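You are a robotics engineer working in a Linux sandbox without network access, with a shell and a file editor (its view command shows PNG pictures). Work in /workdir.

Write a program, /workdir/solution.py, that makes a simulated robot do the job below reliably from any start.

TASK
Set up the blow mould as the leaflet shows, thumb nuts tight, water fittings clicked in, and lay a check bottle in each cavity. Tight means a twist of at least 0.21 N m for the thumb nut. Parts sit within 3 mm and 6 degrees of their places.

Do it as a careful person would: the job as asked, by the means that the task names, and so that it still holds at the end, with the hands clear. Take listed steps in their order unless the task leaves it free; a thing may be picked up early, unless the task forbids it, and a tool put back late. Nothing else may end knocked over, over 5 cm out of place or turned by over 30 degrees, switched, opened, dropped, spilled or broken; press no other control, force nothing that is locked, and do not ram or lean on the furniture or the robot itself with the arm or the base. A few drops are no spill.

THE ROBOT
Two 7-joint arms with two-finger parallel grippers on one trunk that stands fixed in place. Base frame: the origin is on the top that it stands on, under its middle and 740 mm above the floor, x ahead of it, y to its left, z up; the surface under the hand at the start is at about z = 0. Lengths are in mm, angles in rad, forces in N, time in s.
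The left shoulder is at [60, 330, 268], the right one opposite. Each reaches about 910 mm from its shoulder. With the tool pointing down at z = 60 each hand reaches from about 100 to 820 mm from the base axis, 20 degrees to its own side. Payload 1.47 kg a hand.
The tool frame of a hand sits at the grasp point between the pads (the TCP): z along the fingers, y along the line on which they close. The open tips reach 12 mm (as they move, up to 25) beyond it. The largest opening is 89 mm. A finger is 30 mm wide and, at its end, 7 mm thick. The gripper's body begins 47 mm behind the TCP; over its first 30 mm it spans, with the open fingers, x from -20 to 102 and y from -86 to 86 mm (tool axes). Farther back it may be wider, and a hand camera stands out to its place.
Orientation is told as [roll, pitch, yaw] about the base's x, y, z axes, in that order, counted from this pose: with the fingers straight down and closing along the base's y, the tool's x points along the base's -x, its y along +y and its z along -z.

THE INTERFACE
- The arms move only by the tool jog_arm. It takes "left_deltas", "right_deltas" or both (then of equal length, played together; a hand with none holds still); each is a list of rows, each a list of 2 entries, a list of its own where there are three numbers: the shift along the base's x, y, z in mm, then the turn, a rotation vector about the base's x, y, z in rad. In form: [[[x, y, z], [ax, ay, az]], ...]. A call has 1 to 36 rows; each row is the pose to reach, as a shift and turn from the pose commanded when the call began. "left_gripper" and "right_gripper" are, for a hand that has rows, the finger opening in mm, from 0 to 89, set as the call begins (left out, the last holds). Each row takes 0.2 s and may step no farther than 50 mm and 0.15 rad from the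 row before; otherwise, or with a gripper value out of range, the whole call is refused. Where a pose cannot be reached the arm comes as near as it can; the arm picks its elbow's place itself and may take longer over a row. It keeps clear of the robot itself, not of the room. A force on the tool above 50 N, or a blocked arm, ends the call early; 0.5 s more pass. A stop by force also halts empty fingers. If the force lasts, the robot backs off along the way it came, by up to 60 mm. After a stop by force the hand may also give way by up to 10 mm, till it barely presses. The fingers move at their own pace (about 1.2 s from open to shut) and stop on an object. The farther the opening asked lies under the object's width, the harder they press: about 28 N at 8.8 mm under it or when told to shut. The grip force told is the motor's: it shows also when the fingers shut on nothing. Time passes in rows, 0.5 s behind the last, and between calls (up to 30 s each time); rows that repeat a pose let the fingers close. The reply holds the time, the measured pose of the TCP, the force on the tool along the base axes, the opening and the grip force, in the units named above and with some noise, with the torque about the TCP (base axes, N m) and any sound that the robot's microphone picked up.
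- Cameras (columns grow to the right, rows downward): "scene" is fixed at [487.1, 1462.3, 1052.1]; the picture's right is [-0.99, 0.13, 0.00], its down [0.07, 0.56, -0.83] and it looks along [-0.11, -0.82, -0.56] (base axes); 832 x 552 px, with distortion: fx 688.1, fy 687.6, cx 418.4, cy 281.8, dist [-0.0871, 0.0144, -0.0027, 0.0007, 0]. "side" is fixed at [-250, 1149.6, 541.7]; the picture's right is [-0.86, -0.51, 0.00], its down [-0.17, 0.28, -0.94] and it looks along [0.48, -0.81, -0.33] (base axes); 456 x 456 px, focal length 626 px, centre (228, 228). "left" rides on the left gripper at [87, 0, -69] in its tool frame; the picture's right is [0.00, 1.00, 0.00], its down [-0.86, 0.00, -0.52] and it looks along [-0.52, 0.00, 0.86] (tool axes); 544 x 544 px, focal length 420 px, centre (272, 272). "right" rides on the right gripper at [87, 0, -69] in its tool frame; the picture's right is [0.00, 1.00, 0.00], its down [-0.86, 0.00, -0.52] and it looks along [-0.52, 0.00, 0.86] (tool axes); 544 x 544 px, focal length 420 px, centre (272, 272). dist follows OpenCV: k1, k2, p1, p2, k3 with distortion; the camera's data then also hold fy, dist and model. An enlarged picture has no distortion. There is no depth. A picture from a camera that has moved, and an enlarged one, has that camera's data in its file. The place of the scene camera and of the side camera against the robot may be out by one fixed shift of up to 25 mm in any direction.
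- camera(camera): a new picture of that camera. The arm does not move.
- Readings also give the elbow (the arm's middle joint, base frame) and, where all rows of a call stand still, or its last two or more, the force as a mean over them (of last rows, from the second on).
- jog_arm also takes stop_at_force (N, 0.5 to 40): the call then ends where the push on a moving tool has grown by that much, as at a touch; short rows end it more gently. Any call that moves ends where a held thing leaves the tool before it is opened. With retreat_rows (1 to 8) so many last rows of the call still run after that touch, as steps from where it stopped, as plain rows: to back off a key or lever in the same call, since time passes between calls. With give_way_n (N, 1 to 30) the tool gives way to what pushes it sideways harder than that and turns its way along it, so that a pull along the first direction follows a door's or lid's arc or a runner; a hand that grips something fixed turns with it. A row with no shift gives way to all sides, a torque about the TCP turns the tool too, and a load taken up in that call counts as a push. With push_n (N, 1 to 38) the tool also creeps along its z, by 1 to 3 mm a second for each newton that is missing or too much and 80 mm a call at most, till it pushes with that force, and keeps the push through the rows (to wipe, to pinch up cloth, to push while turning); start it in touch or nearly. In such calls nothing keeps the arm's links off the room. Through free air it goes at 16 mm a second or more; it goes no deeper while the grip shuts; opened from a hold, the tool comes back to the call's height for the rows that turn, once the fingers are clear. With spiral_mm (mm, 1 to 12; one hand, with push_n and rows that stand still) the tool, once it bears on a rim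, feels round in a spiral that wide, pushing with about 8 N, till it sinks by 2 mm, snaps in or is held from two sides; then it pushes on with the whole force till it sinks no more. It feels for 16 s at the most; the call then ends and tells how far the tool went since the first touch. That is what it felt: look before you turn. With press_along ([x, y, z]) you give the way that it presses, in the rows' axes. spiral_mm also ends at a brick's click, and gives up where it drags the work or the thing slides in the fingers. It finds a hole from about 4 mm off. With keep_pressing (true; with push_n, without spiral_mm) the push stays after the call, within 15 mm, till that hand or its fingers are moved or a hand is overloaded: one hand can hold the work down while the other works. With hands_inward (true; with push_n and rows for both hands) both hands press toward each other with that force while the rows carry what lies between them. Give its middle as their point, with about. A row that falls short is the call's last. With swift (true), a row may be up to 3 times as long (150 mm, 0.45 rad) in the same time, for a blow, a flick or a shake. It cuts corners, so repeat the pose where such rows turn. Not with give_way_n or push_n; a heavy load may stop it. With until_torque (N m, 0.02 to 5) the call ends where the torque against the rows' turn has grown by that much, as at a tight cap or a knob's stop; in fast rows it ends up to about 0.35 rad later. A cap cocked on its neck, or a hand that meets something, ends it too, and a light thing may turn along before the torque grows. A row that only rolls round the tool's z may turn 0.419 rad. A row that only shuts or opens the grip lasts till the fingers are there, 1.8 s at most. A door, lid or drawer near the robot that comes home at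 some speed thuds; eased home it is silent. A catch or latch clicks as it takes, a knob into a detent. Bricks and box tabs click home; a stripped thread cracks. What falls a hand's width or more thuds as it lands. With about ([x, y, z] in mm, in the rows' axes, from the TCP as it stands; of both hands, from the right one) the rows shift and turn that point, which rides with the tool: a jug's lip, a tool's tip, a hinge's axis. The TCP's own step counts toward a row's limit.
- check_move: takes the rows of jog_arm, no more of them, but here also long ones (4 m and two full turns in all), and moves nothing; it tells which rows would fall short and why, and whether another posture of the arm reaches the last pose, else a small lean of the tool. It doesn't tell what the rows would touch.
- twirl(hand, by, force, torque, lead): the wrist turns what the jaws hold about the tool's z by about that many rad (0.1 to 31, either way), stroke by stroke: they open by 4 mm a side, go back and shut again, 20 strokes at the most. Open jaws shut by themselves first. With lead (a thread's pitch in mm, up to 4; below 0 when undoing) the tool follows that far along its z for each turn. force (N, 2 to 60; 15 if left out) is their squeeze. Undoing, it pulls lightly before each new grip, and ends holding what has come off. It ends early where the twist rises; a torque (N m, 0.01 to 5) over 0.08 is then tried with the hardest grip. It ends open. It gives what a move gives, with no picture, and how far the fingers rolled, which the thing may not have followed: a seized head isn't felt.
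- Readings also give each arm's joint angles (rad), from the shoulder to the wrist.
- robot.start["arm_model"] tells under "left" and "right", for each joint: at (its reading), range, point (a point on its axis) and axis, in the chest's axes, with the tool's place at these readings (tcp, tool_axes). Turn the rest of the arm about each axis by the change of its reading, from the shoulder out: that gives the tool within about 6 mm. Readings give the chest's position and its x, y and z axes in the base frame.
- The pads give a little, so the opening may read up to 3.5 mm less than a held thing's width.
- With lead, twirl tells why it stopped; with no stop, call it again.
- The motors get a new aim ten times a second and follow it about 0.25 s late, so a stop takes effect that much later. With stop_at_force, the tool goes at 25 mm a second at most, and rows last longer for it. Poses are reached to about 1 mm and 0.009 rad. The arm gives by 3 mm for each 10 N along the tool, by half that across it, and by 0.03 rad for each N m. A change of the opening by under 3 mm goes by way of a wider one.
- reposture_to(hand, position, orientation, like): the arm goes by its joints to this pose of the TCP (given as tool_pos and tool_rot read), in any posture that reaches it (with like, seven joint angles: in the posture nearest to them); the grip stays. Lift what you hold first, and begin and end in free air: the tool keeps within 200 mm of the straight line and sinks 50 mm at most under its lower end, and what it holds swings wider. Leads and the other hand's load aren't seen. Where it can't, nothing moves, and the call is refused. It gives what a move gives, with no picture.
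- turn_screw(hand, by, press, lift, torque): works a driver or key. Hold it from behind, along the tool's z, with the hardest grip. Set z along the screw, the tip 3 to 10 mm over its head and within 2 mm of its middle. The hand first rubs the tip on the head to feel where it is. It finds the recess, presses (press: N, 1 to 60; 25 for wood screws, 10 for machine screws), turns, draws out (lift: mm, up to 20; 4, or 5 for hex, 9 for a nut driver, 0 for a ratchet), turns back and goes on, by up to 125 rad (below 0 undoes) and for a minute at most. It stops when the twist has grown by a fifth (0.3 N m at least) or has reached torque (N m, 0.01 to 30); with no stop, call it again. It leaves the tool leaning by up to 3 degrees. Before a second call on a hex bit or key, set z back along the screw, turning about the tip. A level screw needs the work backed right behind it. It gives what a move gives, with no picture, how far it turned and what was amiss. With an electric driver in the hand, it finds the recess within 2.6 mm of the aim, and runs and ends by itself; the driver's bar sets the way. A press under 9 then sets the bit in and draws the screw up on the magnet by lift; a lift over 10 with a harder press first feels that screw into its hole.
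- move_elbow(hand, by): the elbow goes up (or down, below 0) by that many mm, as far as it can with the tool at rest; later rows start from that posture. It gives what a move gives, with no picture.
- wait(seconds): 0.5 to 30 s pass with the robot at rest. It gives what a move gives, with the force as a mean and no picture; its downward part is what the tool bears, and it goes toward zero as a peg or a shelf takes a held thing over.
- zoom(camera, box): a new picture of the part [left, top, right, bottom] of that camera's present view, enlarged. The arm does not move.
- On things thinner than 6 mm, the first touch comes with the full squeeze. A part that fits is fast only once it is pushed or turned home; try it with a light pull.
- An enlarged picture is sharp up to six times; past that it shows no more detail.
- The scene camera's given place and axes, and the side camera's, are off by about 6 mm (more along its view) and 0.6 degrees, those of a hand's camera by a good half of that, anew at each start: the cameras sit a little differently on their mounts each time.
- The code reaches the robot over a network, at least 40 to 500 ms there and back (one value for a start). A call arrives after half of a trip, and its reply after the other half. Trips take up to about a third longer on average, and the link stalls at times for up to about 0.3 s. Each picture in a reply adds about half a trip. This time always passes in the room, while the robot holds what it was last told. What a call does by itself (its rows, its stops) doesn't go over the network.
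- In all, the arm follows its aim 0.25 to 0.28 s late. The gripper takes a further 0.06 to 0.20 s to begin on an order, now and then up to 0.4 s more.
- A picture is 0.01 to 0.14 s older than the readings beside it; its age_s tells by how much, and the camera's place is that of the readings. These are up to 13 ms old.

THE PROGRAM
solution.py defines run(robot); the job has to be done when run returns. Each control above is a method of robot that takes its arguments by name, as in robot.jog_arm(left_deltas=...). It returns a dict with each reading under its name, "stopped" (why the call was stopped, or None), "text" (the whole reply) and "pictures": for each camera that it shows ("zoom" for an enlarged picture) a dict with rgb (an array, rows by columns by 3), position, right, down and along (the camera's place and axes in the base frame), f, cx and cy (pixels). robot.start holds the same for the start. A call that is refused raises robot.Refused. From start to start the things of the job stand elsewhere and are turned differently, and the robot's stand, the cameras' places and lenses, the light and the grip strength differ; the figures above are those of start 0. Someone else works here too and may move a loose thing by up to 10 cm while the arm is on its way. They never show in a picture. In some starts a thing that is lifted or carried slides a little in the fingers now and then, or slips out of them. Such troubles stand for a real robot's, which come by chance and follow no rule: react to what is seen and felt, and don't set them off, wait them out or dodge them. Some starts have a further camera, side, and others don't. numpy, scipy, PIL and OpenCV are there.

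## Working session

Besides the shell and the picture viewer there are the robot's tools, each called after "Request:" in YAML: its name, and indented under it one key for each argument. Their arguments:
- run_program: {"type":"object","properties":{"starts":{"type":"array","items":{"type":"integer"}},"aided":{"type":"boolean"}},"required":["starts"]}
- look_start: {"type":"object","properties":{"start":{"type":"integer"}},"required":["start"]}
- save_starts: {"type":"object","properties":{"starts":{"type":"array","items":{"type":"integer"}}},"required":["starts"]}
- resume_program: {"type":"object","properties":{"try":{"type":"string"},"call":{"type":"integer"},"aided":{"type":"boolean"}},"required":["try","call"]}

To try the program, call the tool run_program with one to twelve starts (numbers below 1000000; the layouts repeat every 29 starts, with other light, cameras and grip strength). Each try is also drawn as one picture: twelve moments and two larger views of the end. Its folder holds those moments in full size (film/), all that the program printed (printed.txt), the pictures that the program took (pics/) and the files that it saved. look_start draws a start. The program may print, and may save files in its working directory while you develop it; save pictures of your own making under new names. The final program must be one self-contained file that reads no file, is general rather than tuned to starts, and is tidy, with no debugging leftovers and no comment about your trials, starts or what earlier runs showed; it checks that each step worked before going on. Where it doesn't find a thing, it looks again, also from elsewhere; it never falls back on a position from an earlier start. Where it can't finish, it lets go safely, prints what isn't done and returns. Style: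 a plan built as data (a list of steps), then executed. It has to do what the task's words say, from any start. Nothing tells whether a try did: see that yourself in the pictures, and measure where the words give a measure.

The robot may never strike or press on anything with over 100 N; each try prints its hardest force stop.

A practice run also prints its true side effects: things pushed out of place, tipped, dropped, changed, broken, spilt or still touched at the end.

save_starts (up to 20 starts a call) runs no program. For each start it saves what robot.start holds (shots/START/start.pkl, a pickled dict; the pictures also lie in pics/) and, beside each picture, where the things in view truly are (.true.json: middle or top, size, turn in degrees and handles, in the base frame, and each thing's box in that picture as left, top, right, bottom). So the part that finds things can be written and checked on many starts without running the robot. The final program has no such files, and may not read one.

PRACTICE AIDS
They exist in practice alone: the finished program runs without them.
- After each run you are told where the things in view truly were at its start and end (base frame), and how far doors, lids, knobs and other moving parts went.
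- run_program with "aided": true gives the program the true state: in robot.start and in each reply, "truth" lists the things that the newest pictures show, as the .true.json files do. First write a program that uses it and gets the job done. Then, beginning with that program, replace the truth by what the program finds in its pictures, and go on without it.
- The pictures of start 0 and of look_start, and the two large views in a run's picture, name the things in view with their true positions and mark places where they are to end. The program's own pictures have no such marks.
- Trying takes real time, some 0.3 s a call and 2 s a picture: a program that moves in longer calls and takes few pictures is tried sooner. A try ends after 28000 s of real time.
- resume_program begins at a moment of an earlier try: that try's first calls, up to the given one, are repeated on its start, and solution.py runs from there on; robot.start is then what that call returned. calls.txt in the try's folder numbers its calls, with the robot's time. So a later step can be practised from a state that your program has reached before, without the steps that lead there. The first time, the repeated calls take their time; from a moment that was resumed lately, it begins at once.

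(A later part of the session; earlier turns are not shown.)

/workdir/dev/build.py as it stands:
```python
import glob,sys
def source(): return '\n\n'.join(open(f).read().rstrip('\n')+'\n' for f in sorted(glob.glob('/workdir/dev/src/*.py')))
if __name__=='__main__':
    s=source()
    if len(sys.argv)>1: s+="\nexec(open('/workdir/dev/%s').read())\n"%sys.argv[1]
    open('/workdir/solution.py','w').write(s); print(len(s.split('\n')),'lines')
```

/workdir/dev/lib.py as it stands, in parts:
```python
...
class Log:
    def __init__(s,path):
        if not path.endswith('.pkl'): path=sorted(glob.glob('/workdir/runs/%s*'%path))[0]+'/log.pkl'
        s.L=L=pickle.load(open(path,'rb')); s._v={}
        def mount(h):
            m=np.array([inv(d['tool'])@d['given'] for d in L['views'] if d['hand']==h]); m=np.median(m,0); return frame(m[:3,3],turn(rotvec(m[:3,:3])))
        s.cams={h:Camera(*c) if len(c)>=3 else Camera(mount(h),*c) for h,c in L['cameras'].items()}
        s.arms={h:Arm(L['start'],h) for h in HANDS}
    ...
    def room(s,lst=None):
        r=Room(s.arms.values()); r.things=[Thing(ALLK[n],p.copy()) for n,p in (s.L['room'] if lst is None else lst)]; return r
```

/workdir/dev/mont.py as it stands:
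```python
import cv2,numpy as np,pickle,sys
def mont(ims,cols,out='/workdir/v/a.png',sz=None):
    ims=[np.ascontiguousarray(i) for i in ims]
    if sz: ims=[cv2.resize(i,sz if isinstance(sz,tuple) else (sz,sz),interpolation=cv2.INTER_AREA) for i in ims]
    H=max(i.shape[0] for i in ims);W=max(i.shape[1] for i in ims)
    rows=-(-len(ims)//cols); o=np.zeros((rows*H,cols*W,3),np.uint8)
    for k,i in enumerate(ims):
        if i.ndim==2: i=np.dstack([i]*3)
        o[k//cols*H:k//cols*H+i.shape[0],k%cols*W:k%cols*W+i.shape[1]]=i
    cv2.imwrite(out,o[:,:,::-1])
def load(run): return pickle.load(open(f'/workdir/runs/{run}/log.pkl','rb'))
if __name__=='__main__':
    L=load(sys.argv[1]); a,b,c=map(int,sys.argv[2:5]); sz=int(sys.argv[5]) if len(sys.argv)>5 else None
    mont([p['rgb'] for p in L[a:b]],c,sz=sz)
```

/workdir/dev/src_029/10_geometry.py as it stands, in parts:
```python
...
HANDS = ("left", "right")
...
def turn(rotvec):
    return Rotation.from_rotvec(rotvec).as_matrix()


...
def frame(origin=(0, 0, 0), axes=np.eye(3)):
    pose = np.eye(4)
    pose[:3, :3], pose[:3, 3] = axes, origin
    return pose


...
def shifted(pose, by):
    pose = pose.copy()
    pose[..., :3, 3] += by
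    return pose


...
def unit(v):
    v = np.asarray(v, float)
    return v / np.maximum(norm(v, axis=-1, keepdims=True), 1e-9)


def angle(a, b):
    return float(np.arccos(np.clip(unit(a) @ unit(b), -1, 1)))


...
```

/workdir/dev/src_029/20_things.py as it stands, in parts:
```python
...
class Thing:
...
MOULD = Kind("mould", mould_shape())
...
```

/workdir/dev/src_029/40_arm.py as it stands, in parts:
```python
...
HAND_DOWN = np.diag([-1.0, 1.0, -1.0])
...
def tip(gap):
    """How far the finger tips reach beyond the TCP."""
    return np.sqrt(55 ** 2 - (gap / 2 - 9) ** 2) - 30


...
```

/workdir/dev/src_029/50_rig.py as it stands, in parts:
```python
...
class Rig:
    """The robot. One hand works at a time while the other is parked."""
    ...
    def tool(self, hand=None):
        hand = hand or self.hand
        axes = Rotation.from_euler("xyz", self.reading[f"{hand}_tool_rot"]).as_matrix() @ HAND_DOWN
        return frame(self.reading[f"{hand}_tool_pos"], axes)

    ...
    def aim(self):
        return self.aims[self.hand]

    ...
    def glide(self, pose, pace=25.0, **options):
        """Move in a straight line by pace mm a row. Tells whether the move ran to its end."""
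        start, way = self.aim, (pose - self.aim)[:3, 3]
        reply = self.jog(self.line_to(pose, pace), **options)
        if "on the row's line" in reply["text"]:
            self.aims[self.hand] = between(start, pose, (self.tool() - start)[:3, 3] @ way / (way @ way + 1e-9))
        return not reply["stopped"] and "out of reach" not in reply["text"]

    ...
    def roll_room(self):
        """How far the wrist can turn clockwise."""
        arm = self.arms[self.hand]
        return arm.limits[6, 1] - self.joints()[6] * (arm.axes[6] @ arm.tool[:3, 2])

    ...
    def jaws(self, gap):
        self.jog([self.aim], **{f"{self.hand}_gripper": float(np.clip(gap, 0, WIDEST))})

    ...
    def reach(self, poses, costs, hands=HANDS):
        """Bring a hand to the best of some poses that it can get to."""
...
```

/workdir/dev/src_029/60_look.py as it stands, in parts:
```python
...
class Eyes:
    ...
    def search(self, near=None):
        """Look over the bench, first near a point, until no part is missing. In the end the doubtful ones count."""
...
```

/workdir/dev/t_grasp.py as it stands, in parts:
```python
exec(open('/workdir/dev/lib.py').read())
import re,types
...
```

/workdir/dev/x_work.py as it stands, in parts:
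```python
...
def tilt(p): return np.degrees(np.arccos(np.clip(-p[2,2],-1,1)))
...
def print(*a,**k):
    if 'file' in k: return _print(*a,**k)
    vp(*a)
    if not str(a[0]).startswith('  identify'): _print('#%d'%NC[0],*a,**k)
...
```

```bash
cd /workdir; cat > dev/x_t.py <<'E'
np.set_printoptions(precision=1,suppress=True)
def run(robot):
    rig=Rig(robot); rig.room.things.append(Thing(MOULD,frame((305,0,100))))
    def bottles(tr): return [t for t in tr if t['name']=='check bottle']
    b=bottles(robot.start['truth'])[0]; print(b)
    c=np.array(b['centre'],float); yaw=np.radians(b['turn'] if 'turn' in b else [v for k,v in b.items() if 'turn' in k or 'yaw' in k][0])+np.pi/2
    ax=np.array([np.cos(yaw),np.sin(yaw),0]); rig.room.things.pop()
    def pose(s,z,spin=0): return frame(c*(1,1,0)+ax*s+Z*z,turn(Z*(yaw+spin))@HAND_DOWN)
    rig.reach(np.array([pose(0,220)]),np.zeros(1))
    def where():
        t=min(bottles(robot.zoom(camera=rig.hand,box=[100,100,444,444])['truth']),key=lambda t:norm(np.array(t['centre'])-c)); return t['centre'],t.get('tilt')
    for s in (47,41,36):
        rig.jaws(50); rig.glide(pose(s,110)); rig.glide(pose(s,c[2]-6+24.5),5,stop_at_force=4); rig.jaws(0); print('s',s,'gap',rig.gap,rig.tool()[:3,3],where())
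        rig.glide(shifted(rig.aim,Z*30),5); robot.wait(seconds=3); print('  lifted',rig.gap,where()); rig.glide(shifted(rig.aim,-Z*30),3,stop_at_force=3); rig.jaws(50); print('  left',where())
    rig.glide(pose(0,130)); rig.jaws(89); rig.glide(pose(0,130,np.pi/2*(1 if rig.roll_room()<3 else -1))); c=np.array(where()[0]); 
    sp=np.pi/2*(1 if angle(rig.aim[:3,1],pose(0,130,np.pi/2)[:3,1])<.3 else -1)
    print(rig.glide(pose(0,c[2]+2+tip(89),sp),3,stop_at_force=3),rig.tool()[:3,3]); rig.jaws(0); print('ends gap',rig.gap,where()); rig.jaws(89); rig.glide(shifted(rig.aim,Z*60))
E
python3 dev/build.py x_t.py
```

```text
2139 lines
```

Request:
run_program:
  starts: [2]
  aided: true

```text
start 2: the program ran to its end; ended at 74 s after 46 calls; force stops 0; side effects: none; picture: runs/030_start2/film.png
truly, at the start (base frame, mm): base insert middle [322.0, 279.0, 19.0], turned 147.0 degrees; base insert middle [252.0, 139.0, 19.0], turned -29.0 degrees; body insert middle [406.0, 86.0, 19.0], turned -86.0 degrees; body insert middle [503.0, 69.0, 19.0], turned 45.0 degrees; neck insert middle [110.0, 147.0, 19.0], turned 44.0 degrees; neck insert middle [558.0, 252.0, 19.0], turned -63.0 degrees; clamp bar middle [456.0, -116.0, 16.0], turned -90.0 degrees; guide pin middle [498.0, -488.0, 28.0], turned -114.0 degrees; guide bush middle [345.0, -596.0, 18.0], turned -119.0 degrees; check bottle middle [383.0, -421.0, 42.0], turned -90.0 degrees; clamp bar middle [520.0, -116.0, 16.0], turned -90.0 degrees; guide pin middle [524.0, -364.0, 28.0], turned -123.0 degrees; guide bush middle [465.0, -357.0, 18.0], turned 110.0 degrees; check bottle middle [383.0, -501.0, 42.0], turned -90.0 degrees; thumb nut middle [198.0, -587.0, 7.0], turned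 -15.0 degrees; blue water fitting middle [399.0, -649.0, 18.0], turned 13.0 degrees
truly, at the end (base frame, mm): base insert middle [322.0, 279.0, 19.0], turned 147.0 degrees; base insert middle [252.0, 139.0, 19.0], turned -29.0 degrees; body insert middle [406.0, 86.0, 19.0], turned -86.0 degrees; body insert middle [503.0, 69.0, 19.0], turned 45.0 degrees; neck insert middle [110.0, 147.0, 19.0], turned 44.0 degrees; neck insert middle [558.0, 252.0, 19.0], turned -63.0 degrees; clamp bar middle [456.0, -116.0, 16.0], turned -90.0 degrees; guide pin middle [498.0, -488.0, 28.0], turned -114.0 degrees; guide bush middle [345.0, -596.0, 18.0], turned -119.0 degrees; check bottle middle [381.0, -420.0, 41.0], turned -90.0 degrees; clamp bar middle [520.0, -116.0, 16.0], turned -90.0 degrees; guide pin middle [524.0, -364.0, 28.0], turned -123.0 degrees; guide bush middle [465.0, -357.0, 18.0], turned 110.0 degrees; check bottle middle [382.0, -501.0, 42.0], turned -90.0 degrees; thumb nut middle [198.0, -587.0, 7.0], turned -15.0 degrees; blue water fitting middle [399.0, -649.0, 18.0], turned 13.0 degrees
{'name': 'check bottle', 'centre': [383.0, -421.0, 42.0], 'size': [47.0, 47.0, 85.0], 'yaw': -90.0, 'tilt': 90, 'foot_top_z': [17.0, 66.0]}
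s 47 gap 34.9 [ 429.6 -420.9   60. ] ([382.0, -420.0, 42.0], 90)
  lifted 34.9 ([382.0, -421.0, 72.0], 90)
  left ([383.0, -420.0, 42.0], 90)
s 41 gap 34.8 [ 424.  -420.8   60.6] ([382.0, -420.0, 42.0], 90)
  lifted 34.8 ([382.0, -420.0, 72.0], 90)
  left ([382.0, -420.0, 42.0], 90)
s 36 gap 34.8 [ 418.8 -420.9   61.2] ([380.0, -421.0, 42.0], 90)
  lifted 34.8 ([381.0, -421.0, 71.0], 90)
  left ([381.0, -420.0, 41.0], 90)
True [ 381.3 -420.1   55.1]
ends gap 84.8 ([381.0, -420.0, 41.0], 90)
```

```bash
cd /workdir; awk '/== STEP neck insert on the blue/,/== STEP neck insert on the red/' runs/029_start11/verbose.txt | sed -E "s/\{'stop_at_force': ([0-9.]+)\}/s\1/; s/(left|right)_mean force.*//; s/\((left|right) hand\)//" | cut -c1-150 | head -110; awk '/== STEP neck insert on the blue/,/== STEP neck insert on the red/' runs/029_start11/verbose.txt | grep -E "measure|identify|move|grasp v" | cut -c1-170
```

```text
== STEP neck insert on the blue side call 162 real 361
 move neck insert [ 95. 113.  19.] left c3.4(0.9 2.3 0.1) tilt 0->0 open 6 tip [-8.  0. 21.] end [350. -81.  25.] 3s
   #163 repos l    -> [253.8 -14.  304.5] F [ 0.2 -0.4  0.2] gap 88.8 
   #164 repos l    -> [ 88.3 116.7 117.7] F [ 0.1 -0.6 -0.2] gap 88.8 
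   #165 jog_a l [0. 0. 0.] 1 {'left_gripper': 61.9} -> [ 88.5 116.6 117.8] F [ 0.2 -0.4 -0.6] gap 61.6 
  sight v56 neck insert shift [ 0.87 -0.5   0.  ] turn 0.001 merit 0.86
   #168 jog_a l [  1.4   0.5 -59. ] 12 s4.0 -> [ 90.3 117.7  59.3] F [0.2 0.6 0. ] gap 61.6 
   #169 jog_a l [-0.6 -0.4 -0.4] 1  -> [ 90.1 116.7  58.5] F [-0.3  1.  -0.4] gap 61.6 
   #170 jog_a l [  0.   0. -16.] 7 s4.0 -> [ 89.5 116.8  43.1] F [-0.5  0.3 -0.3] gap 61.6 
   #171 jog_a l [0. 0. 0.] 1 {'left_gripper': 0.0} -> [ 89.4 116.9  43. ] F [ 0.6 -0.3 -0.3] gap 0.0 
   #172 jog_a l [0. 0. 0.] 1 {'left_gripper': 61.9} -> [ 89.4 116.9  43. ] F [0.5 0.7 0.5] gap 61.6 
neck insert on the blue side: the neck insert was not gripped squarely.
   #173 jog_a l [-0.  -0.  52.5] 11 s15 -> [ 89.5 116.5  95. ] F [-0.2 -0.5  0.2] gap 61.6 
   #174 repos l    -> [166.9 119.4 180.8] F [ 0.5 -0.9 -0.2] gap 61.6 
   #175 repos l    -> [172.8  91.9 223.8] F [ 0.1 -0.1  0.2] gap 61.6 
   #176 jog_a l [0. 0. 0.] 1 {'left_gripper': 89.0} -> [172.8  92.1 223.7] F [-0.7  0.   0.1] gap 88.2 
   #178 repos l    -> [173.4  92.1 334.2] F [-0.2 -0.3 -0.4] gap 88.2 
   #179 repos l    -> [ 80.5 133.1 284.3] F [-0.4  0.2  0.5] gap 88.2 
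   #180 repos l    -> [ 20.2 133.2 224.3] F [-0.2  0.3  0.4] gap 88.2 
  identify#17 ['neck'] [ 96. 113.  19.] -> None 3.6s
   #182 repos l    -> [ 80.6 133.1 284.3] F [0.1 0.6 0.5] gap 88.2 
   #183 repos l    -> [117.  188.8 223.8] F [-0.1 -0.1 -0.1] gap 88.2 
  identify#18 ['neck'] [ 96. 113.  19.] -> None 4.3s
   #185 repos l    -> [144.6 124.5 314.5] F [ 0.2 -0.6  0.2] gap 88.2 
   #186 repos l    -> [239.1  42.5 345.9] F [ 0.3 -1.2 -0.4] gap 88.2 
   #188 repos l    -> [238.9 182.7 346.2] F [ 0.3 -0.5  0.4] gap 88.2 
   #190 repos l    -> [ 67.3 116.6 220. ] F [-0.6  0.   0.5] gap 88.2 
   #192 repos l    -> [126.6 117.2 279.7] F [0.  0.1 0.4] gap 88.2 
   #193 repos l    -> [203.5 -16.2 279.7] F [ 0.6 -0.3  0.3] gap 88.2 
   #194 repos l    -> [143.1 -15.8 219.6] F [ 0.2 -0.3  0.7] gap 88.2 
  identify#19 ['neck'] [123.  60.  15.] -> neck insert [123.5  60.5  19. ] tilt 0 merit 0.78 0.6s
 move neck insert [123.  61.  19.] left c1.8(1.3 0.3 0.1) tilt 0->0 open 14 tip [ 1.  0. 21.] end [350. -81.  25.] 1s
   #196 repos l    -> [124.3  60.4 117.3] F [ 0.2  0.1 -0.9] gap 88.2 
   #197 jog_a l [0. 0. 0.] 1 {'left_gripper': 69.9} -> [124.5  60.4 117.4] F [ 0.7 -0.6  0.6] gap 69.7 
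  sight v64 neck insert shift [-0.28  0.27  0.  ] turn 0.002 merit 0.86
   #200 jog_a l [  0.2   1.3 -59. ] 12 s4.0 -> [124.9  61.4  58.7] F [-0.3  0.   0.5] gap 69.7 
   #201 jog_a l [  0.   0. -16.] 7 s4.0 -> [124.2  61.6  42.2] F [ 0.   0.6 -0.6] gap 69.7 
   #202 jog_a l [0. 0. 0.] 1 {'left_gripper': 0.0} -> [124.2  61.2  42.5] F [-0.6  0.2  0.7] gap 56.0 
   #203 jog_a l [-0.  -0.  75.1] 16 s15 -> [123.6  61.4 118.1] F [-0.3  0.3 -5.2] gap 56.0 
   #204 repos l    -> [350.6 -80.9 117.3] F [-0.6  0.  -4.8] gap 56.0 
  grasp v65 neck insert slide [-0.6   0.01 -0.55] turn [ -0. -20.   1.] agree 0.75 true slide [-1.35  0.67  0.41] tilt 0
  mould v66 vs own [ 0.03 -0.05  0.  ] vs mean [ 0.48 -0.28  0.  ] yaw 0.1 agree 0.86
   #207 jog_a l [ -3.7   0.8 -32.7] 9 s4.0 -> [347.2 -79.6  85.2] F [ 0.1  0.4 -5.1] gap 56.0 
   #208 jog_a l [-0.  -0.4 -0.1] 1  -> [347.8 -80.6  84.8] F [-0.1  0.1 -5.3] gap 56.0 
   #209 jog_a l [  0.    0.  -16.4] 11 s4.0 -> [347.3 -81.6  79.8] F [ 0.4 -0.6 -5.8] gap 56.0 stopped in row 5 : touch
   #210 jog_a l [0. 0. 0.] 2 {'push_n': 9, 'spiral_mm': 3.5, 'press_along': [0, 0, -1]} -> [346.7 -82.   65.8] F [-3.   0.6  5.4] gap 56.0 
   #211 jog_a l [0. 0. 1.] 4  -> [346.8 -82.   65.8] F [-1.5  0.   4.1] gap 56.0 
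   #212 jog_a l [0. 0. 1.] 4  -> [346.7 -82.   65.8] F [ 2.6 -0.2 -2.3] gap 56.0 
   #213 jog_a l [0.  0.  2.6] 2 s4.0 -> [346.7 -82.   65.8] F [ 2.3  0.  -6.4] gap 56.0 
   #214 jog_a l [5.5 0.  0. ] 6 s7 -> [347.  -82.1  65.9] F [-5.5  3.4 -6.2] gap 56.2 
   #215 jog_a l [ 0.  0. -0.] 1 s5 -> [347.  -82.1  65.9] F [-5.   3.  -5.5] gap 56.2 
   #216 jog_a l [0. 0. 0.] 1 {'left_gripper': 65.9} -> [347.2 -82.5  66.3] F [ 0.1 -0.9  1. ] gap 66.1 
   #217 jog_a l [ 0.   0.1 28.4] 6 s15 -> [352.5 -82.3  97. ] F [ 0.4  0.6 -0.2] gap 66.1 
   #219 repos l    -> [ 340.6 -117.7  180.3] F [-0.3  0.2  0.5] gap 66.1 
   #220 jog_a l [0. 0. 0.] 1 {'left_gripper': 89.0} -> [ 340.6 -117.7  180. ] F [-0.1 -0.8  0.3] gap 88.8 
  measure v68 neck insert off [-3.84 -0.15 -0.97] turn 0.020 merit 0.79 true off [-4.25 -0.6  -0.6 ] tilt 0
neck insert on the blue side: the neck insert is not found in its place.
   #222 repos l    -> [ 325.9 -157.6  247. ] F [-0.9 -0.4  0.6] gap 88.8 
   #224 repos l    -> [422.9 -61.4 247.4] F [-1.1  0.5  0. ] gap 88.8 
  identify#20 ['neck'] [346. -82.  43.] -> neck insert [346.8 -81.1  43.1] tilt 0 merit 0.82 0.8s
 move neck insert [347. -81.  43.] left c1.1(0.9 0.1 0.1) tilt 0->0 open 14 tip [-8.  0. 21.] end [350. -81.  25.] 1s
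   #226 repos l    -> [338.1 -81.4 117.4] F [ 0.2 -0.4 -0.5] gap 88.8 
   #227 jog_a l [0. 0. 0.] 1 {'left_gripper': 69.9} -> [339.2 -81.2 117.7] F [0.6 0.2 0.1] gap 70.1 
  sight v71 neck insert shift [ 0.01 -0.47  0.  ] turn 0.002 merit 0.87
   #230 jog_a l [  0.    0.6 -34.9] 7 s4.0 -> [338.8 -80.4  81.3] F [-0.1 -0.9 -0.1] gap 70.1 
   #231 jog_a l [0.  0.  0.8] 1  -> [338.7 -80.8  82.7] F [ 0.  -0.9 -0.3] gap 70.1 
   #232 jog_a l [  0.  -0. -16.] 7 s4.0 -> [338.9 -80.2  67.1] F [-0.6  0.3 -0.1] gap 70.1 
   #233 jog_a l [0. 0. 0.] 1 {'left_gripper': 0.0} -> [338.9 -81.6  67.8] F [-0.1 -2.6  0. ] gap 55.9 
   #234 jog_a l [ 0.  0. 51.] 11 s15 -> [339.  -80.5 118.5] F [-0.6 -0.1 -3.9] gap 55.9 
   #235 repos l    -> [341.7 -81.3 118.2] F [ 0.3  0.5 -5.1] gap 55.9 
  grasp v72 neck insert slide [-0.93  0.05 -0.74] turn [-1. -6.  0.] agree 0.70 true slide [-1.82  0.34  0.51] tilt 0
  mould v73 vs own [-0.14  0.06  0.  ] vs mean [ 0.31 -0.17  0.  ] yaw -0.1 agree 0.83
   #238 jog_a l [ -2.9   1.  -31.7] 8 s4.0 -> [338.7 -79.6  86.4] F [-0.5 -0.4 -4.9] gap 55.9 
   #239 jog_a l [ 0.2 -0.4 -0.3] 1  -> [338.8 -79.6  86. ] F [ 0.  -0.5 -6. ] gap 55.9 
   #240 jog_a l [  0.    0.  -16.7] 12 s4.0 -> [339.1 -81.7  80.3] F [-0.3 -1.4 -4.4] gap 55.9 stopped in row 6 : touch
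   #241 jog_a l [0. 0. 0.] 2 {'push_n': 9, 'spiral_mm': 3.5, 'press_along': [0, 0, -1]} -> [335.6 -81.9  65.4] F [-9.2 -0.6  4.4] gap 57.0 
   #242 jog_a l [0. 0. 1.] 4  -> [335.6 -81.9  65.4] F [-7.5 -1.1  2.5] gap 57.0 
   #243 jog_a l [0. 0. 1.] 4  -> [335.7 -81.9  65.4] F [-6.7 -2.3  0.5] gap 57.0 
   #244 jog_a l [0. 0. 4.] 3 s4.0 -> [335.5 -81.9  65.4] F [ 1.3 -2.8 -4. ] gap 56.5 stopped in row 3 : touch
   #245 jog_a l [9. 0. 0.] 9 s7 -> [335.6 -82.   65.5] F [ 0.8 -1.5 -2.9] gap 56.5 stopped in row 4 : touch
   #246 jog_a l [0.  0.  1.4] 1 s5 -> [335.6 -82.   65.5] F [ 0.  -1.9 -5.1] gap 56.5 
   #247 jog_a l [0. 0. 0.] 1 {'left_gripper': 65.9} -> [335.4 -81.5  67.1] F [-0.1  0.2 -0.2] gap 66.0 
   #248 jog_a l [ 0.   0.1 27.5] 6 s15 -> [334.4 -81.3  94.4] F [ 0.3 -0.9 -0.1] gap 66.0 
   #250 repos l    -> [ 340.7 -117.3  180. ] F [0.3 0.4 0.2] gap 66.0 
   #251 jog_a l [0. 0. 0.] 1 {'left_gripper': 89.0} -> [ 340.6 -117.4  179.7] F [-0.4 -0.7 -0.2] gap 88.8 
  measure v75 neck insert off [-7.98 -0.03 -0.49] turn 0.018 merit 0.81 true off [-8.25 -0.6  -0.6 ] tilt 0
neck insert on the blue side: the neck insert is not found in its place.
   #253 repos l    -> [ 321.7 -157.8  247.9] F [-0.1  0.2 -0.1] gap 88.8 
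   #255 repos l    -> [418.7 -60.5 247.9] F [0.1 0.3 0. ] gap 88.8 
  identify#21 ['neck'] [342. -81.  43.] -> neck insert [342.2 -81.2  43.2] tilt 0 merit 0.83 0.8s
 move neck insert [342. -81.  43.] left c1.1(0.9 0.1 0.1) tilt 0->0 open 14 tip [-8.  0. 21.] end [350. -81.  25.] 1s
   #257 repos l    -> [334.3 -81.2 117.5] F [ 0.4 -0.6  0.6] gap 88.8 
   #258 jog_a l [0. 0. 0.] 1 {'left_gripper': 69.9} -> [333.9 -81.5 117.5] F [ 0.9 -0.1  0.3] gap 69.9 
  sight v78 neck insert shift [ 0.02 -0.23  0.  ] turn 0.002 merit 0.82
   #261 jog_a l [  0.    0.9 -34.8] 7 s4.0 -> [334.5 -80.6  83. ] F [-0.5  0.2  0.5] gap 69.9 
   #262 jog_a l [-0.2  0.3 -0.1] 1  -> [334.6 -79.   83.7] F [ 1.  -0.2 -0.2] gap 69.9 
   #263 jog_a l [  0.  -0. -16.] 7 s4.0 -> [334.2 -80.4  66.9] F [0.4 0.3 0.5] gap 69.9 
   #264 jog_a l [0. 0. 0.] 1 {'left_gripper': 0.0} -> [334.2 -81.7  67.4] F [-0.1 -2.9  0.2] gap 56.1 
   #265 jog_a l [ 0.   0.  50.9] 11 s15 -> [334.5 -79.2 118.1] F [ 0.6  0.8 -4.1] gap 56.1 
   #266 repos l    -> [341.9 -81.1 117.3] F [-0.4  0.7 -5.1] gap 56.1 
  grasp v79 neck insert slide [-2.16 -0.02  0.83] turn [ 0. -0. -0.] agree 0.78 true slide [-2.2   0.45  0.89] tilt 0
  mould v80 vs own [0.04 0.09 0.  ] vs mean [ 0.49 -0.14  0.  ] yaw 0.2 agree 0.81
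   #269 jog_a l [ -1.4   1.  -30.6] 8 s4.0 -> [341.3 -80.1  86.4] F [ 0.5  0.  -4.2] gap 56.1 
   #270 jog_a l [-0.5 -0.1  0.4] 1  -> [339.7 -80.7  87.1] F [ 0.   0.3 -4.4] gap 56.1 
   #271 jog_a l [  0.    0.  -16.6] 12 s4.0 -> [340.1 -80.8  83.2] F [ 0.2 -1.8 -3.7] gap 56.1 stopped in row 6 : touch
   #272 jog_a l [0. 0. 0.] 2 {'push_n': 9, 'spiral_mm': 3.5, 'press_along': [0, 0, -1]} -> [340.7 -82.2  65. ] F [-2.2  3.5  1.6] gap 56.1 
   #273 jog_a l [0. 0. 1.] 4  -> [340.8 -82.2  65. ] F [-2.9  3.   0.3] gap 56.1 
   #274 jog_a l [0.  0.  5.5] 4 s4.0 -> [341.3 -82.1  65.1] F [-0.3  2.3 -4.8] gap 56.1 stopped in row 4 : touch
   #275 jog_a l [4.4 0.  0. ] 5 s7 -> [341.6 -82.1  65.6] F [-0.4  3.1 -3.1] gap 56.1 stopped in row 3 : touch
   #276 jog_a l [0.  0.  2.4] 2 s5 -> [341.3 -82.2  66.5] F [ 0.7  3.4 -6.6] gap 56.1 
 move neck insert [ 95. 113.  19.] left c3.4(0.9 2.3 0.1) tilt 0->0 open 6 tip [-8.  0. 21.] end [350. -81.  25.] 3s
  identify#17 ['neck'] [ 96. 113.  19.] -> None 3.6s
  identify#18 ['neck'] [ 96. 113.  19.] -> None 4.3s
  identify#19 ['neck'] [123.  60.  15.] -> neck insert [123.5  60.5  19. ] tilt 0 merit 0.78 0.6s
 move neck insert [123.  61.  19.] left c1.8(1.3 0.3 0.1) tilt 0->0 open 14 tip [ 1.  0. 21.] end [350. -81.  25.] 1s
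  grasp v65 neck insert slide [-0.6   0.01 -0.55] turn [ -0. -20.   1.] agree 0.75 true slide [-1.35  0.67  0.41] tilt 0
  measure v68 neck insert off [-3.84 -0.15 -0.97] turn 0.020 merit 0.79 true off [-4.25 -0.6  -0.6 ] tilt 0
  identify#20 ['neck'] [346. -82.  43.] -> neck insert [346.8 -81.1  43.1] tilt 0 merit 0.82 0.8s
 move neck insert [347. -81.  43.] left c1.1(0.9 0.1 0.1) tilt 0->0 open 14 tip [-8.  0. 21.] end [350. -81.  25.] 1s
  grasp v72 neck insert slide [-0.93  0.05 -0.74] turn [-1. -6.  0.] agree 0.70 true slide [-1.82  0.34  0.51] tilt 0
  measure v75 neck insert off [-7.98 -0.03 -0.49] turn 0.018 merit 0.81 true off [-8.25 -0.6  -0.6 ] tilt 0
  identify#21 ['neck'] [342. -81.  43.] -> neck insert [342.2 -81.2  43.2] tilt 0 merit 0.83 0.8s
 move neck insert [342. -81.  43.] left c1.1(0.9 0.1 0.1) tilt 0->0 open 14 tip [-8.  0. 21.] end [350. -81.  25.] 1s
  grasp v79 neck insert slide [-2.16 -0.02  0.83] turn [ 0. -0. -0.] agree 0.78 true slide [-2.2   0.45  0.89] tilt 0
  measure v82 neck insert off [-3.42 -0.34 -0.7 ] turn 0.012 merit 0.81 true off [-4.25 -0.6  -0.6 ] tilt 0
  identify#22 ['neck'] [347. -82.  43.] -> neck insert [347.  -81.6  43.3] tilt 0 merit 0.83 0.7s
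 move neck insert [347. -82.  43.] left c1.1(0.9 0.1 0.1) tilt 0->0 open 14 tip [-8.  0. 21.] end [350. -81.  25.] 1s
  grasp v86 neck insert slide [-0.83  0.16 -0.67] turn [-0.  0. -0.] agree 0.69 true slide [-1.73  0.37  0.38] tilt 0
  measure v89 neck insert off [-7.63 -0.11 -0.21] turn 0.016 merit 0.82 true off [-8.25 -0.6  -0.6 ] tilt 0
  identify#23 ['neck'] [343. -82.  43.] -> neck insert [342.8 -81.3  43.2] tilt 0 merit 0.81 0.7s
 move neck insert [343. -81.  43.] left c1.1(0.9 0.1 0.1) tilt 0->0 open 14 tip [-8.  0. 21.] end [350. -81.  25.] 1s
  grasp v93 neck insert slide [-2.36 -0.11  0.68] turn [ 1.  7. -2.] agree 0.78 true slide [-2.64  0.09  0.3 ] tilt 1
  measure v96 neck insert off [-8.88  0.12 -0.43] turn 0.020 merit 0.82 true off [-9.25 -0.6  -0.6 ] tilt 0
  identify#24 ['neck'] [341. -81.  43.] -> neck insert [341.3 -81.2  42.9] tilt 0 merit 0.83 0.7s
 move neck insert [341. -81.  43.] left c1.5(0.9 0.3 0.3) tilt 0->0 open 14 tip [-8.  0. 21.] end [350. -81.  25.] 0s
  grasp v100 neck insert slide [0.07 0.   0.07] turn [ 1.  5. -0.] agree 0.76 true slide [ 1.63 -1.2   0.32] tilt 0
  measure v103 neck insert off [ 0.16  0.12 -0.87] turn 0.004 merit 0.79 true off [-0.25 -0.6  -0.6 ] tilt 0
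```

```bash
cd /workdir; cat > dev/t_aside.py <<'E'
exec(open('/workdir/dev/lib.py').read())
import re
for run in sorted(sum((glob.glob('/workdir/runs/%s*'%a) for a in sys.argv[1:]),[])):
    g=Log(run+'/log.pkl'); L=open(run+'/verbose.txt').read().split('\n'); V=g.L['views']
    out={h:[] for h in HANDS}; n_ins={h:0 for h in HANDS}; ts={h:[] for h in HANDS}
    pos=lambda l:np.array(re.search(r'-> \[(.*?)\]',l)[1].split(),float)
    dl=lambda l:np.array(re.search(r'jog_a . \[(.*?)\]',l)[1].split(),float)
    for i,l in enumerate(L):
        m=re.match(r'  grasp v(\d+) (\w+ \w+).*?(true slide \[(.*?)\])?( tilt.*)?$',l)
        if not m: continue
        d=V[int(m[1])]; h=d['hand']; R=d['tool'][:3,:3]
        if m[4]:
            t=np.array(m[4].split(),float)
            if norm(t)<8: ts[h].append((t[1],*R[:2,1]))
        if not L[i+1].startswith('  mould'): continue
        n_ins[h]+=1; j=i+2; seq=[]
        while L[j].startswith('   #') and 'gripper' not in L[j] and len(seq)<7: seq.append(L[j]); j+=1
        k=[a for a,s in enumerate(seq) if 'spiral' in s]
        if k and k[0]>=2:
            k=k[0]; aim=pos(seq[k-3])+dl(seq[k-2])/.6 if '] 1  ->' in seq[k-2] else pos(seq[k-2])
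            e=(pos(seq[k])-aim)*(1,1,0); out[h].append('%s(%.1f %.1f)'%(m[2].replace(' insert','').split()[-1][:4],e@unit(R[:,0]*(1,1,0)),e@R[:,1]))
    for h in HANDS:
        t=np.array(ts[h]); c=g.cams[h].correction
        print(run[-11:],h[0],'aside %.2f'%g.cams[h].aside,'true y %.2f (n%d)'%(t[:,0].mean() if len(t) else 0,len(t)),'corr',c[:3,3].round(1),'ins',n_ins[h],' '.join(out[h]))
E
python3 dev/t_aside.py 029 028
```

```text
028_start14 l aside -0.83 true y 0.02 (n5) corr [-0.5 -1.2 -6.6] ins 6 base(-0.5 -1.7) neck(0.4 -1.6) neck(2.1 -1.7) body(-2.3 -1.4) nut(-1.3 -1.3) wate(0.4 -1.5)
028_start14 r aside 0.04 true y -0.17 (n13) corr [-1.  -1.5 -1.5] ins 16 body(-2.3 0.1) bar(0.7 0.7) nut(-2.1 0.9) wate(-1.5 -1.8) wate(-0.1 -1.2) wate(-0.2 -2.5) bush(-0.3 -1.1) bush(-1.1 0.7) pin(3.3 0.8) pin(2.8 0.4) pin(-5.3 -2.3) pin(-3.0 1.4)
/028_start3 l aside -0.49 true y 0.81 (n7) corr [-3.7 -2.2  1.2] ins 11 base(-0.6 -1.2) body(0.4 0.4) body(-0.5 -0.9) bar(-2.8 -1.0) wate(-0.2 0.2) wate(-0.9 -0.0) wate(-0.5 0.9) wate(-1.4 1.8)
/028_start3 r aside -0.19 true y 0.46 (n14) corr [ 0.9 -0.6  6.6] ins 12 wate(-1.6 0.1) wate(1.8 -2.0) wate(-0.3 1.4) bush(1.5 0.8) pin(-1.7 -0.4) pin(-1.5 -0.1)
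/028_start4 l aside -0.64 true y 0.74 (n10) corr [-0.9 -2.6 -5.9] ins 9 base(0.0 -1.0) neck(-0.8 -1.3) body(-1.8 -1.5) bar(0.3 -1.6) nut(-2.1 0.0)
/028_start4 r aside 0.48 true y -0.99 (n11) corr [ 1.8 -1.1  2.4] ins 11 body(-3.3 0.5) wate(1.6 -1.7) wate(-0.7 1.9) wate(-0.8 -1.2) bush(-3.0 1.7) pin(-2.9 0.7) pin(-2.2 -1.0)
/028_start5 l aside 0.54 true y -0.65 (n5) corr [-1.   0.6  3.3] ins 6 body(4.1 0.9) bar(2.8 2.1) nut(-0.2 0.0)
/028_start5 r aside -0.02 true y 0.05 (n12) corr [-0.8 -0.9 -2. ] ins 13 body(0.5 -0.8) pin(4.3 3.1) pin(4.6 0.6)
/029_start0 l aside -0.07 true y 0.93 (n7) corr [-0.8 -2.5  6.9] ins 7 neck(-3.2 1.1) nut(0.8 0.4) wate(0.3 0.3) bush(-1.1 1.3)
/029_start0 r aside -0.11 true y 0.39 (n12) corr [ 0.3  1.1 -0.6] ins 11 body(0.6 -0.0) pin(1.8 -0.8)
029_start11 l aside 1.11 true y -0.23 (n11) corr [1.1 2.3 2.5] ins 12 neck(-0.5 1.7) neck(-3.4 1.6) neck(0.2 1.9) neck(-4.3 1.4) neck(-5.9 1.4) neck(0.6 -0.2) bar(-1.4 0.7) pin(-1.1 1.5)
029_start11 r aside 1.24 true y 0.14 (n11) corr [-0.2 -2.3  0.1] ins 11 base(-1.9 2.5) body(0.5 2.2) body(-0.4 2.2) wate(-0.3 1.6) wate(-0.9 2.2) bush(-0.2 0.9)
029_start12 l aside 0.29 true y -0.65 (n5) corr [1.4 1.7 2.7] ins 6 bar(0.1 -2.2)
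029_start12 r aside -1.14 true y 0.20 (n11) corr [-0.  -0.2  2.4] ins 12 body(0.7 -1.8) body(1.8 -2.6) nut(-0.0 -2.0) wate(2.0 0.7) wate(2.4 -0.3) pin(2.8 -0.4) pin(0.2 -1.1)
029_start13 l aside -0.24 true y -0.62 (n13) corr [ 0.2 -1.2 -5.9] ins 11 base(1.1 -1.5) base(-0.4 -0.1) body(2.4 -0.9) bar(-0.1 -1.0) bar(2.2 0.4) nut(0.3 -2.1) bush(-0.7 -0.4) pin(1.0 -1.4)
029_start13 r aside -1.44 true y -0.22 (n3) corr [-1.4  0.8  3.1] ins 5 nut(0.1 -2.0) wate(0.2 -1.3) wate(1.5 -1.1) pin(-0.4 -3.1)
029_start25 l aside 0.03 true y 0.38 (n10) corr [2.  1.8 2.5] ins 11 neck(-0.3 0.2) body(1.1 -1.1) bar(2.5 1.5) wate(0.1 0.1)
029_start25 r aside -0.75 true y 0.03 (n8) corr [ 2.  -2.1  0.2] ins 8 base(-2.1 -0.7) wate(4.3 -3.4) bush(2.5 0.2) pin(0.8 -1.2)
029_start26 l aside -0.41 true y 0.18 (n10) corr [1.1 1.8 3.1] ins 11 body(2.6 -0.3) bar(2.2 -2.1) bar(2.6 1.6) bush(0.7 0.3) bush(1.2 -1.5) pin(1.5 -0.9)
029_start26 r aside -1.15 true y -0.06 (n14) corr [-3.4 -0.9  3.6] ins 14 nut(-1.8 -2.0) pin(1.2 -1.6)
/029_start7 l aside -1.07 true y 0.47 (n5) corr [-4.6  1.1 -4.6] ins 6 body(-1.2 -1.4) bar(-1.8 0.5) nut(-1.2 -2.2)
/029_start7 r aside -0.01 true y -0.25 (n16) corr [ 0.8  2.3 -4.3] ins 17 base(-1.5 -0.3) body(1.1 0.0) nut(4.4 -0.2) nut(1.5 0.4) wate(-2.0 -2.3) wate(-0.7 -3.1) bush(0.4 -2.1) bush(-2.0 -1.0) bush(-1.3 -1.8) pin(-1.2 -2.0)
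/029_start9 l aside 0.87 true y -0.57 (n6) corr [ 3.  -0.7 -8.1] ins 6 body(2.4 1.2) bar(1.5 3.0) nut(1.7 0.5)
/029_start9 r aside 0.47 true y -0.62 (n10) corr [-1.   2.2 -3. ] ins 12 neck(1.6 0.9) nut(-0.2 -0.6) wate(0.3 -0.5) wate(1.0 0.0) bush(0.4 0.9) pin(1.1 -0.4)
```

```bash
cd /workdir; wc -l dev/src/*.py
```

```text
   238 dev/src/10_geometry.py
   133 dev/src/20_things.py
   233 dev/src/30_fit.py
   250 dev/src/35_search.py
   138 dev/src/40_arm.py
   326 dev/src/50_rig.py
   289 dev/src/60_look.py
   167 dev/src/70_grasp.py
   287 dev/src/80_work.py
    40 dev/src/90_plan.py
    15 dev/src/95_run.py
  2116 total
```

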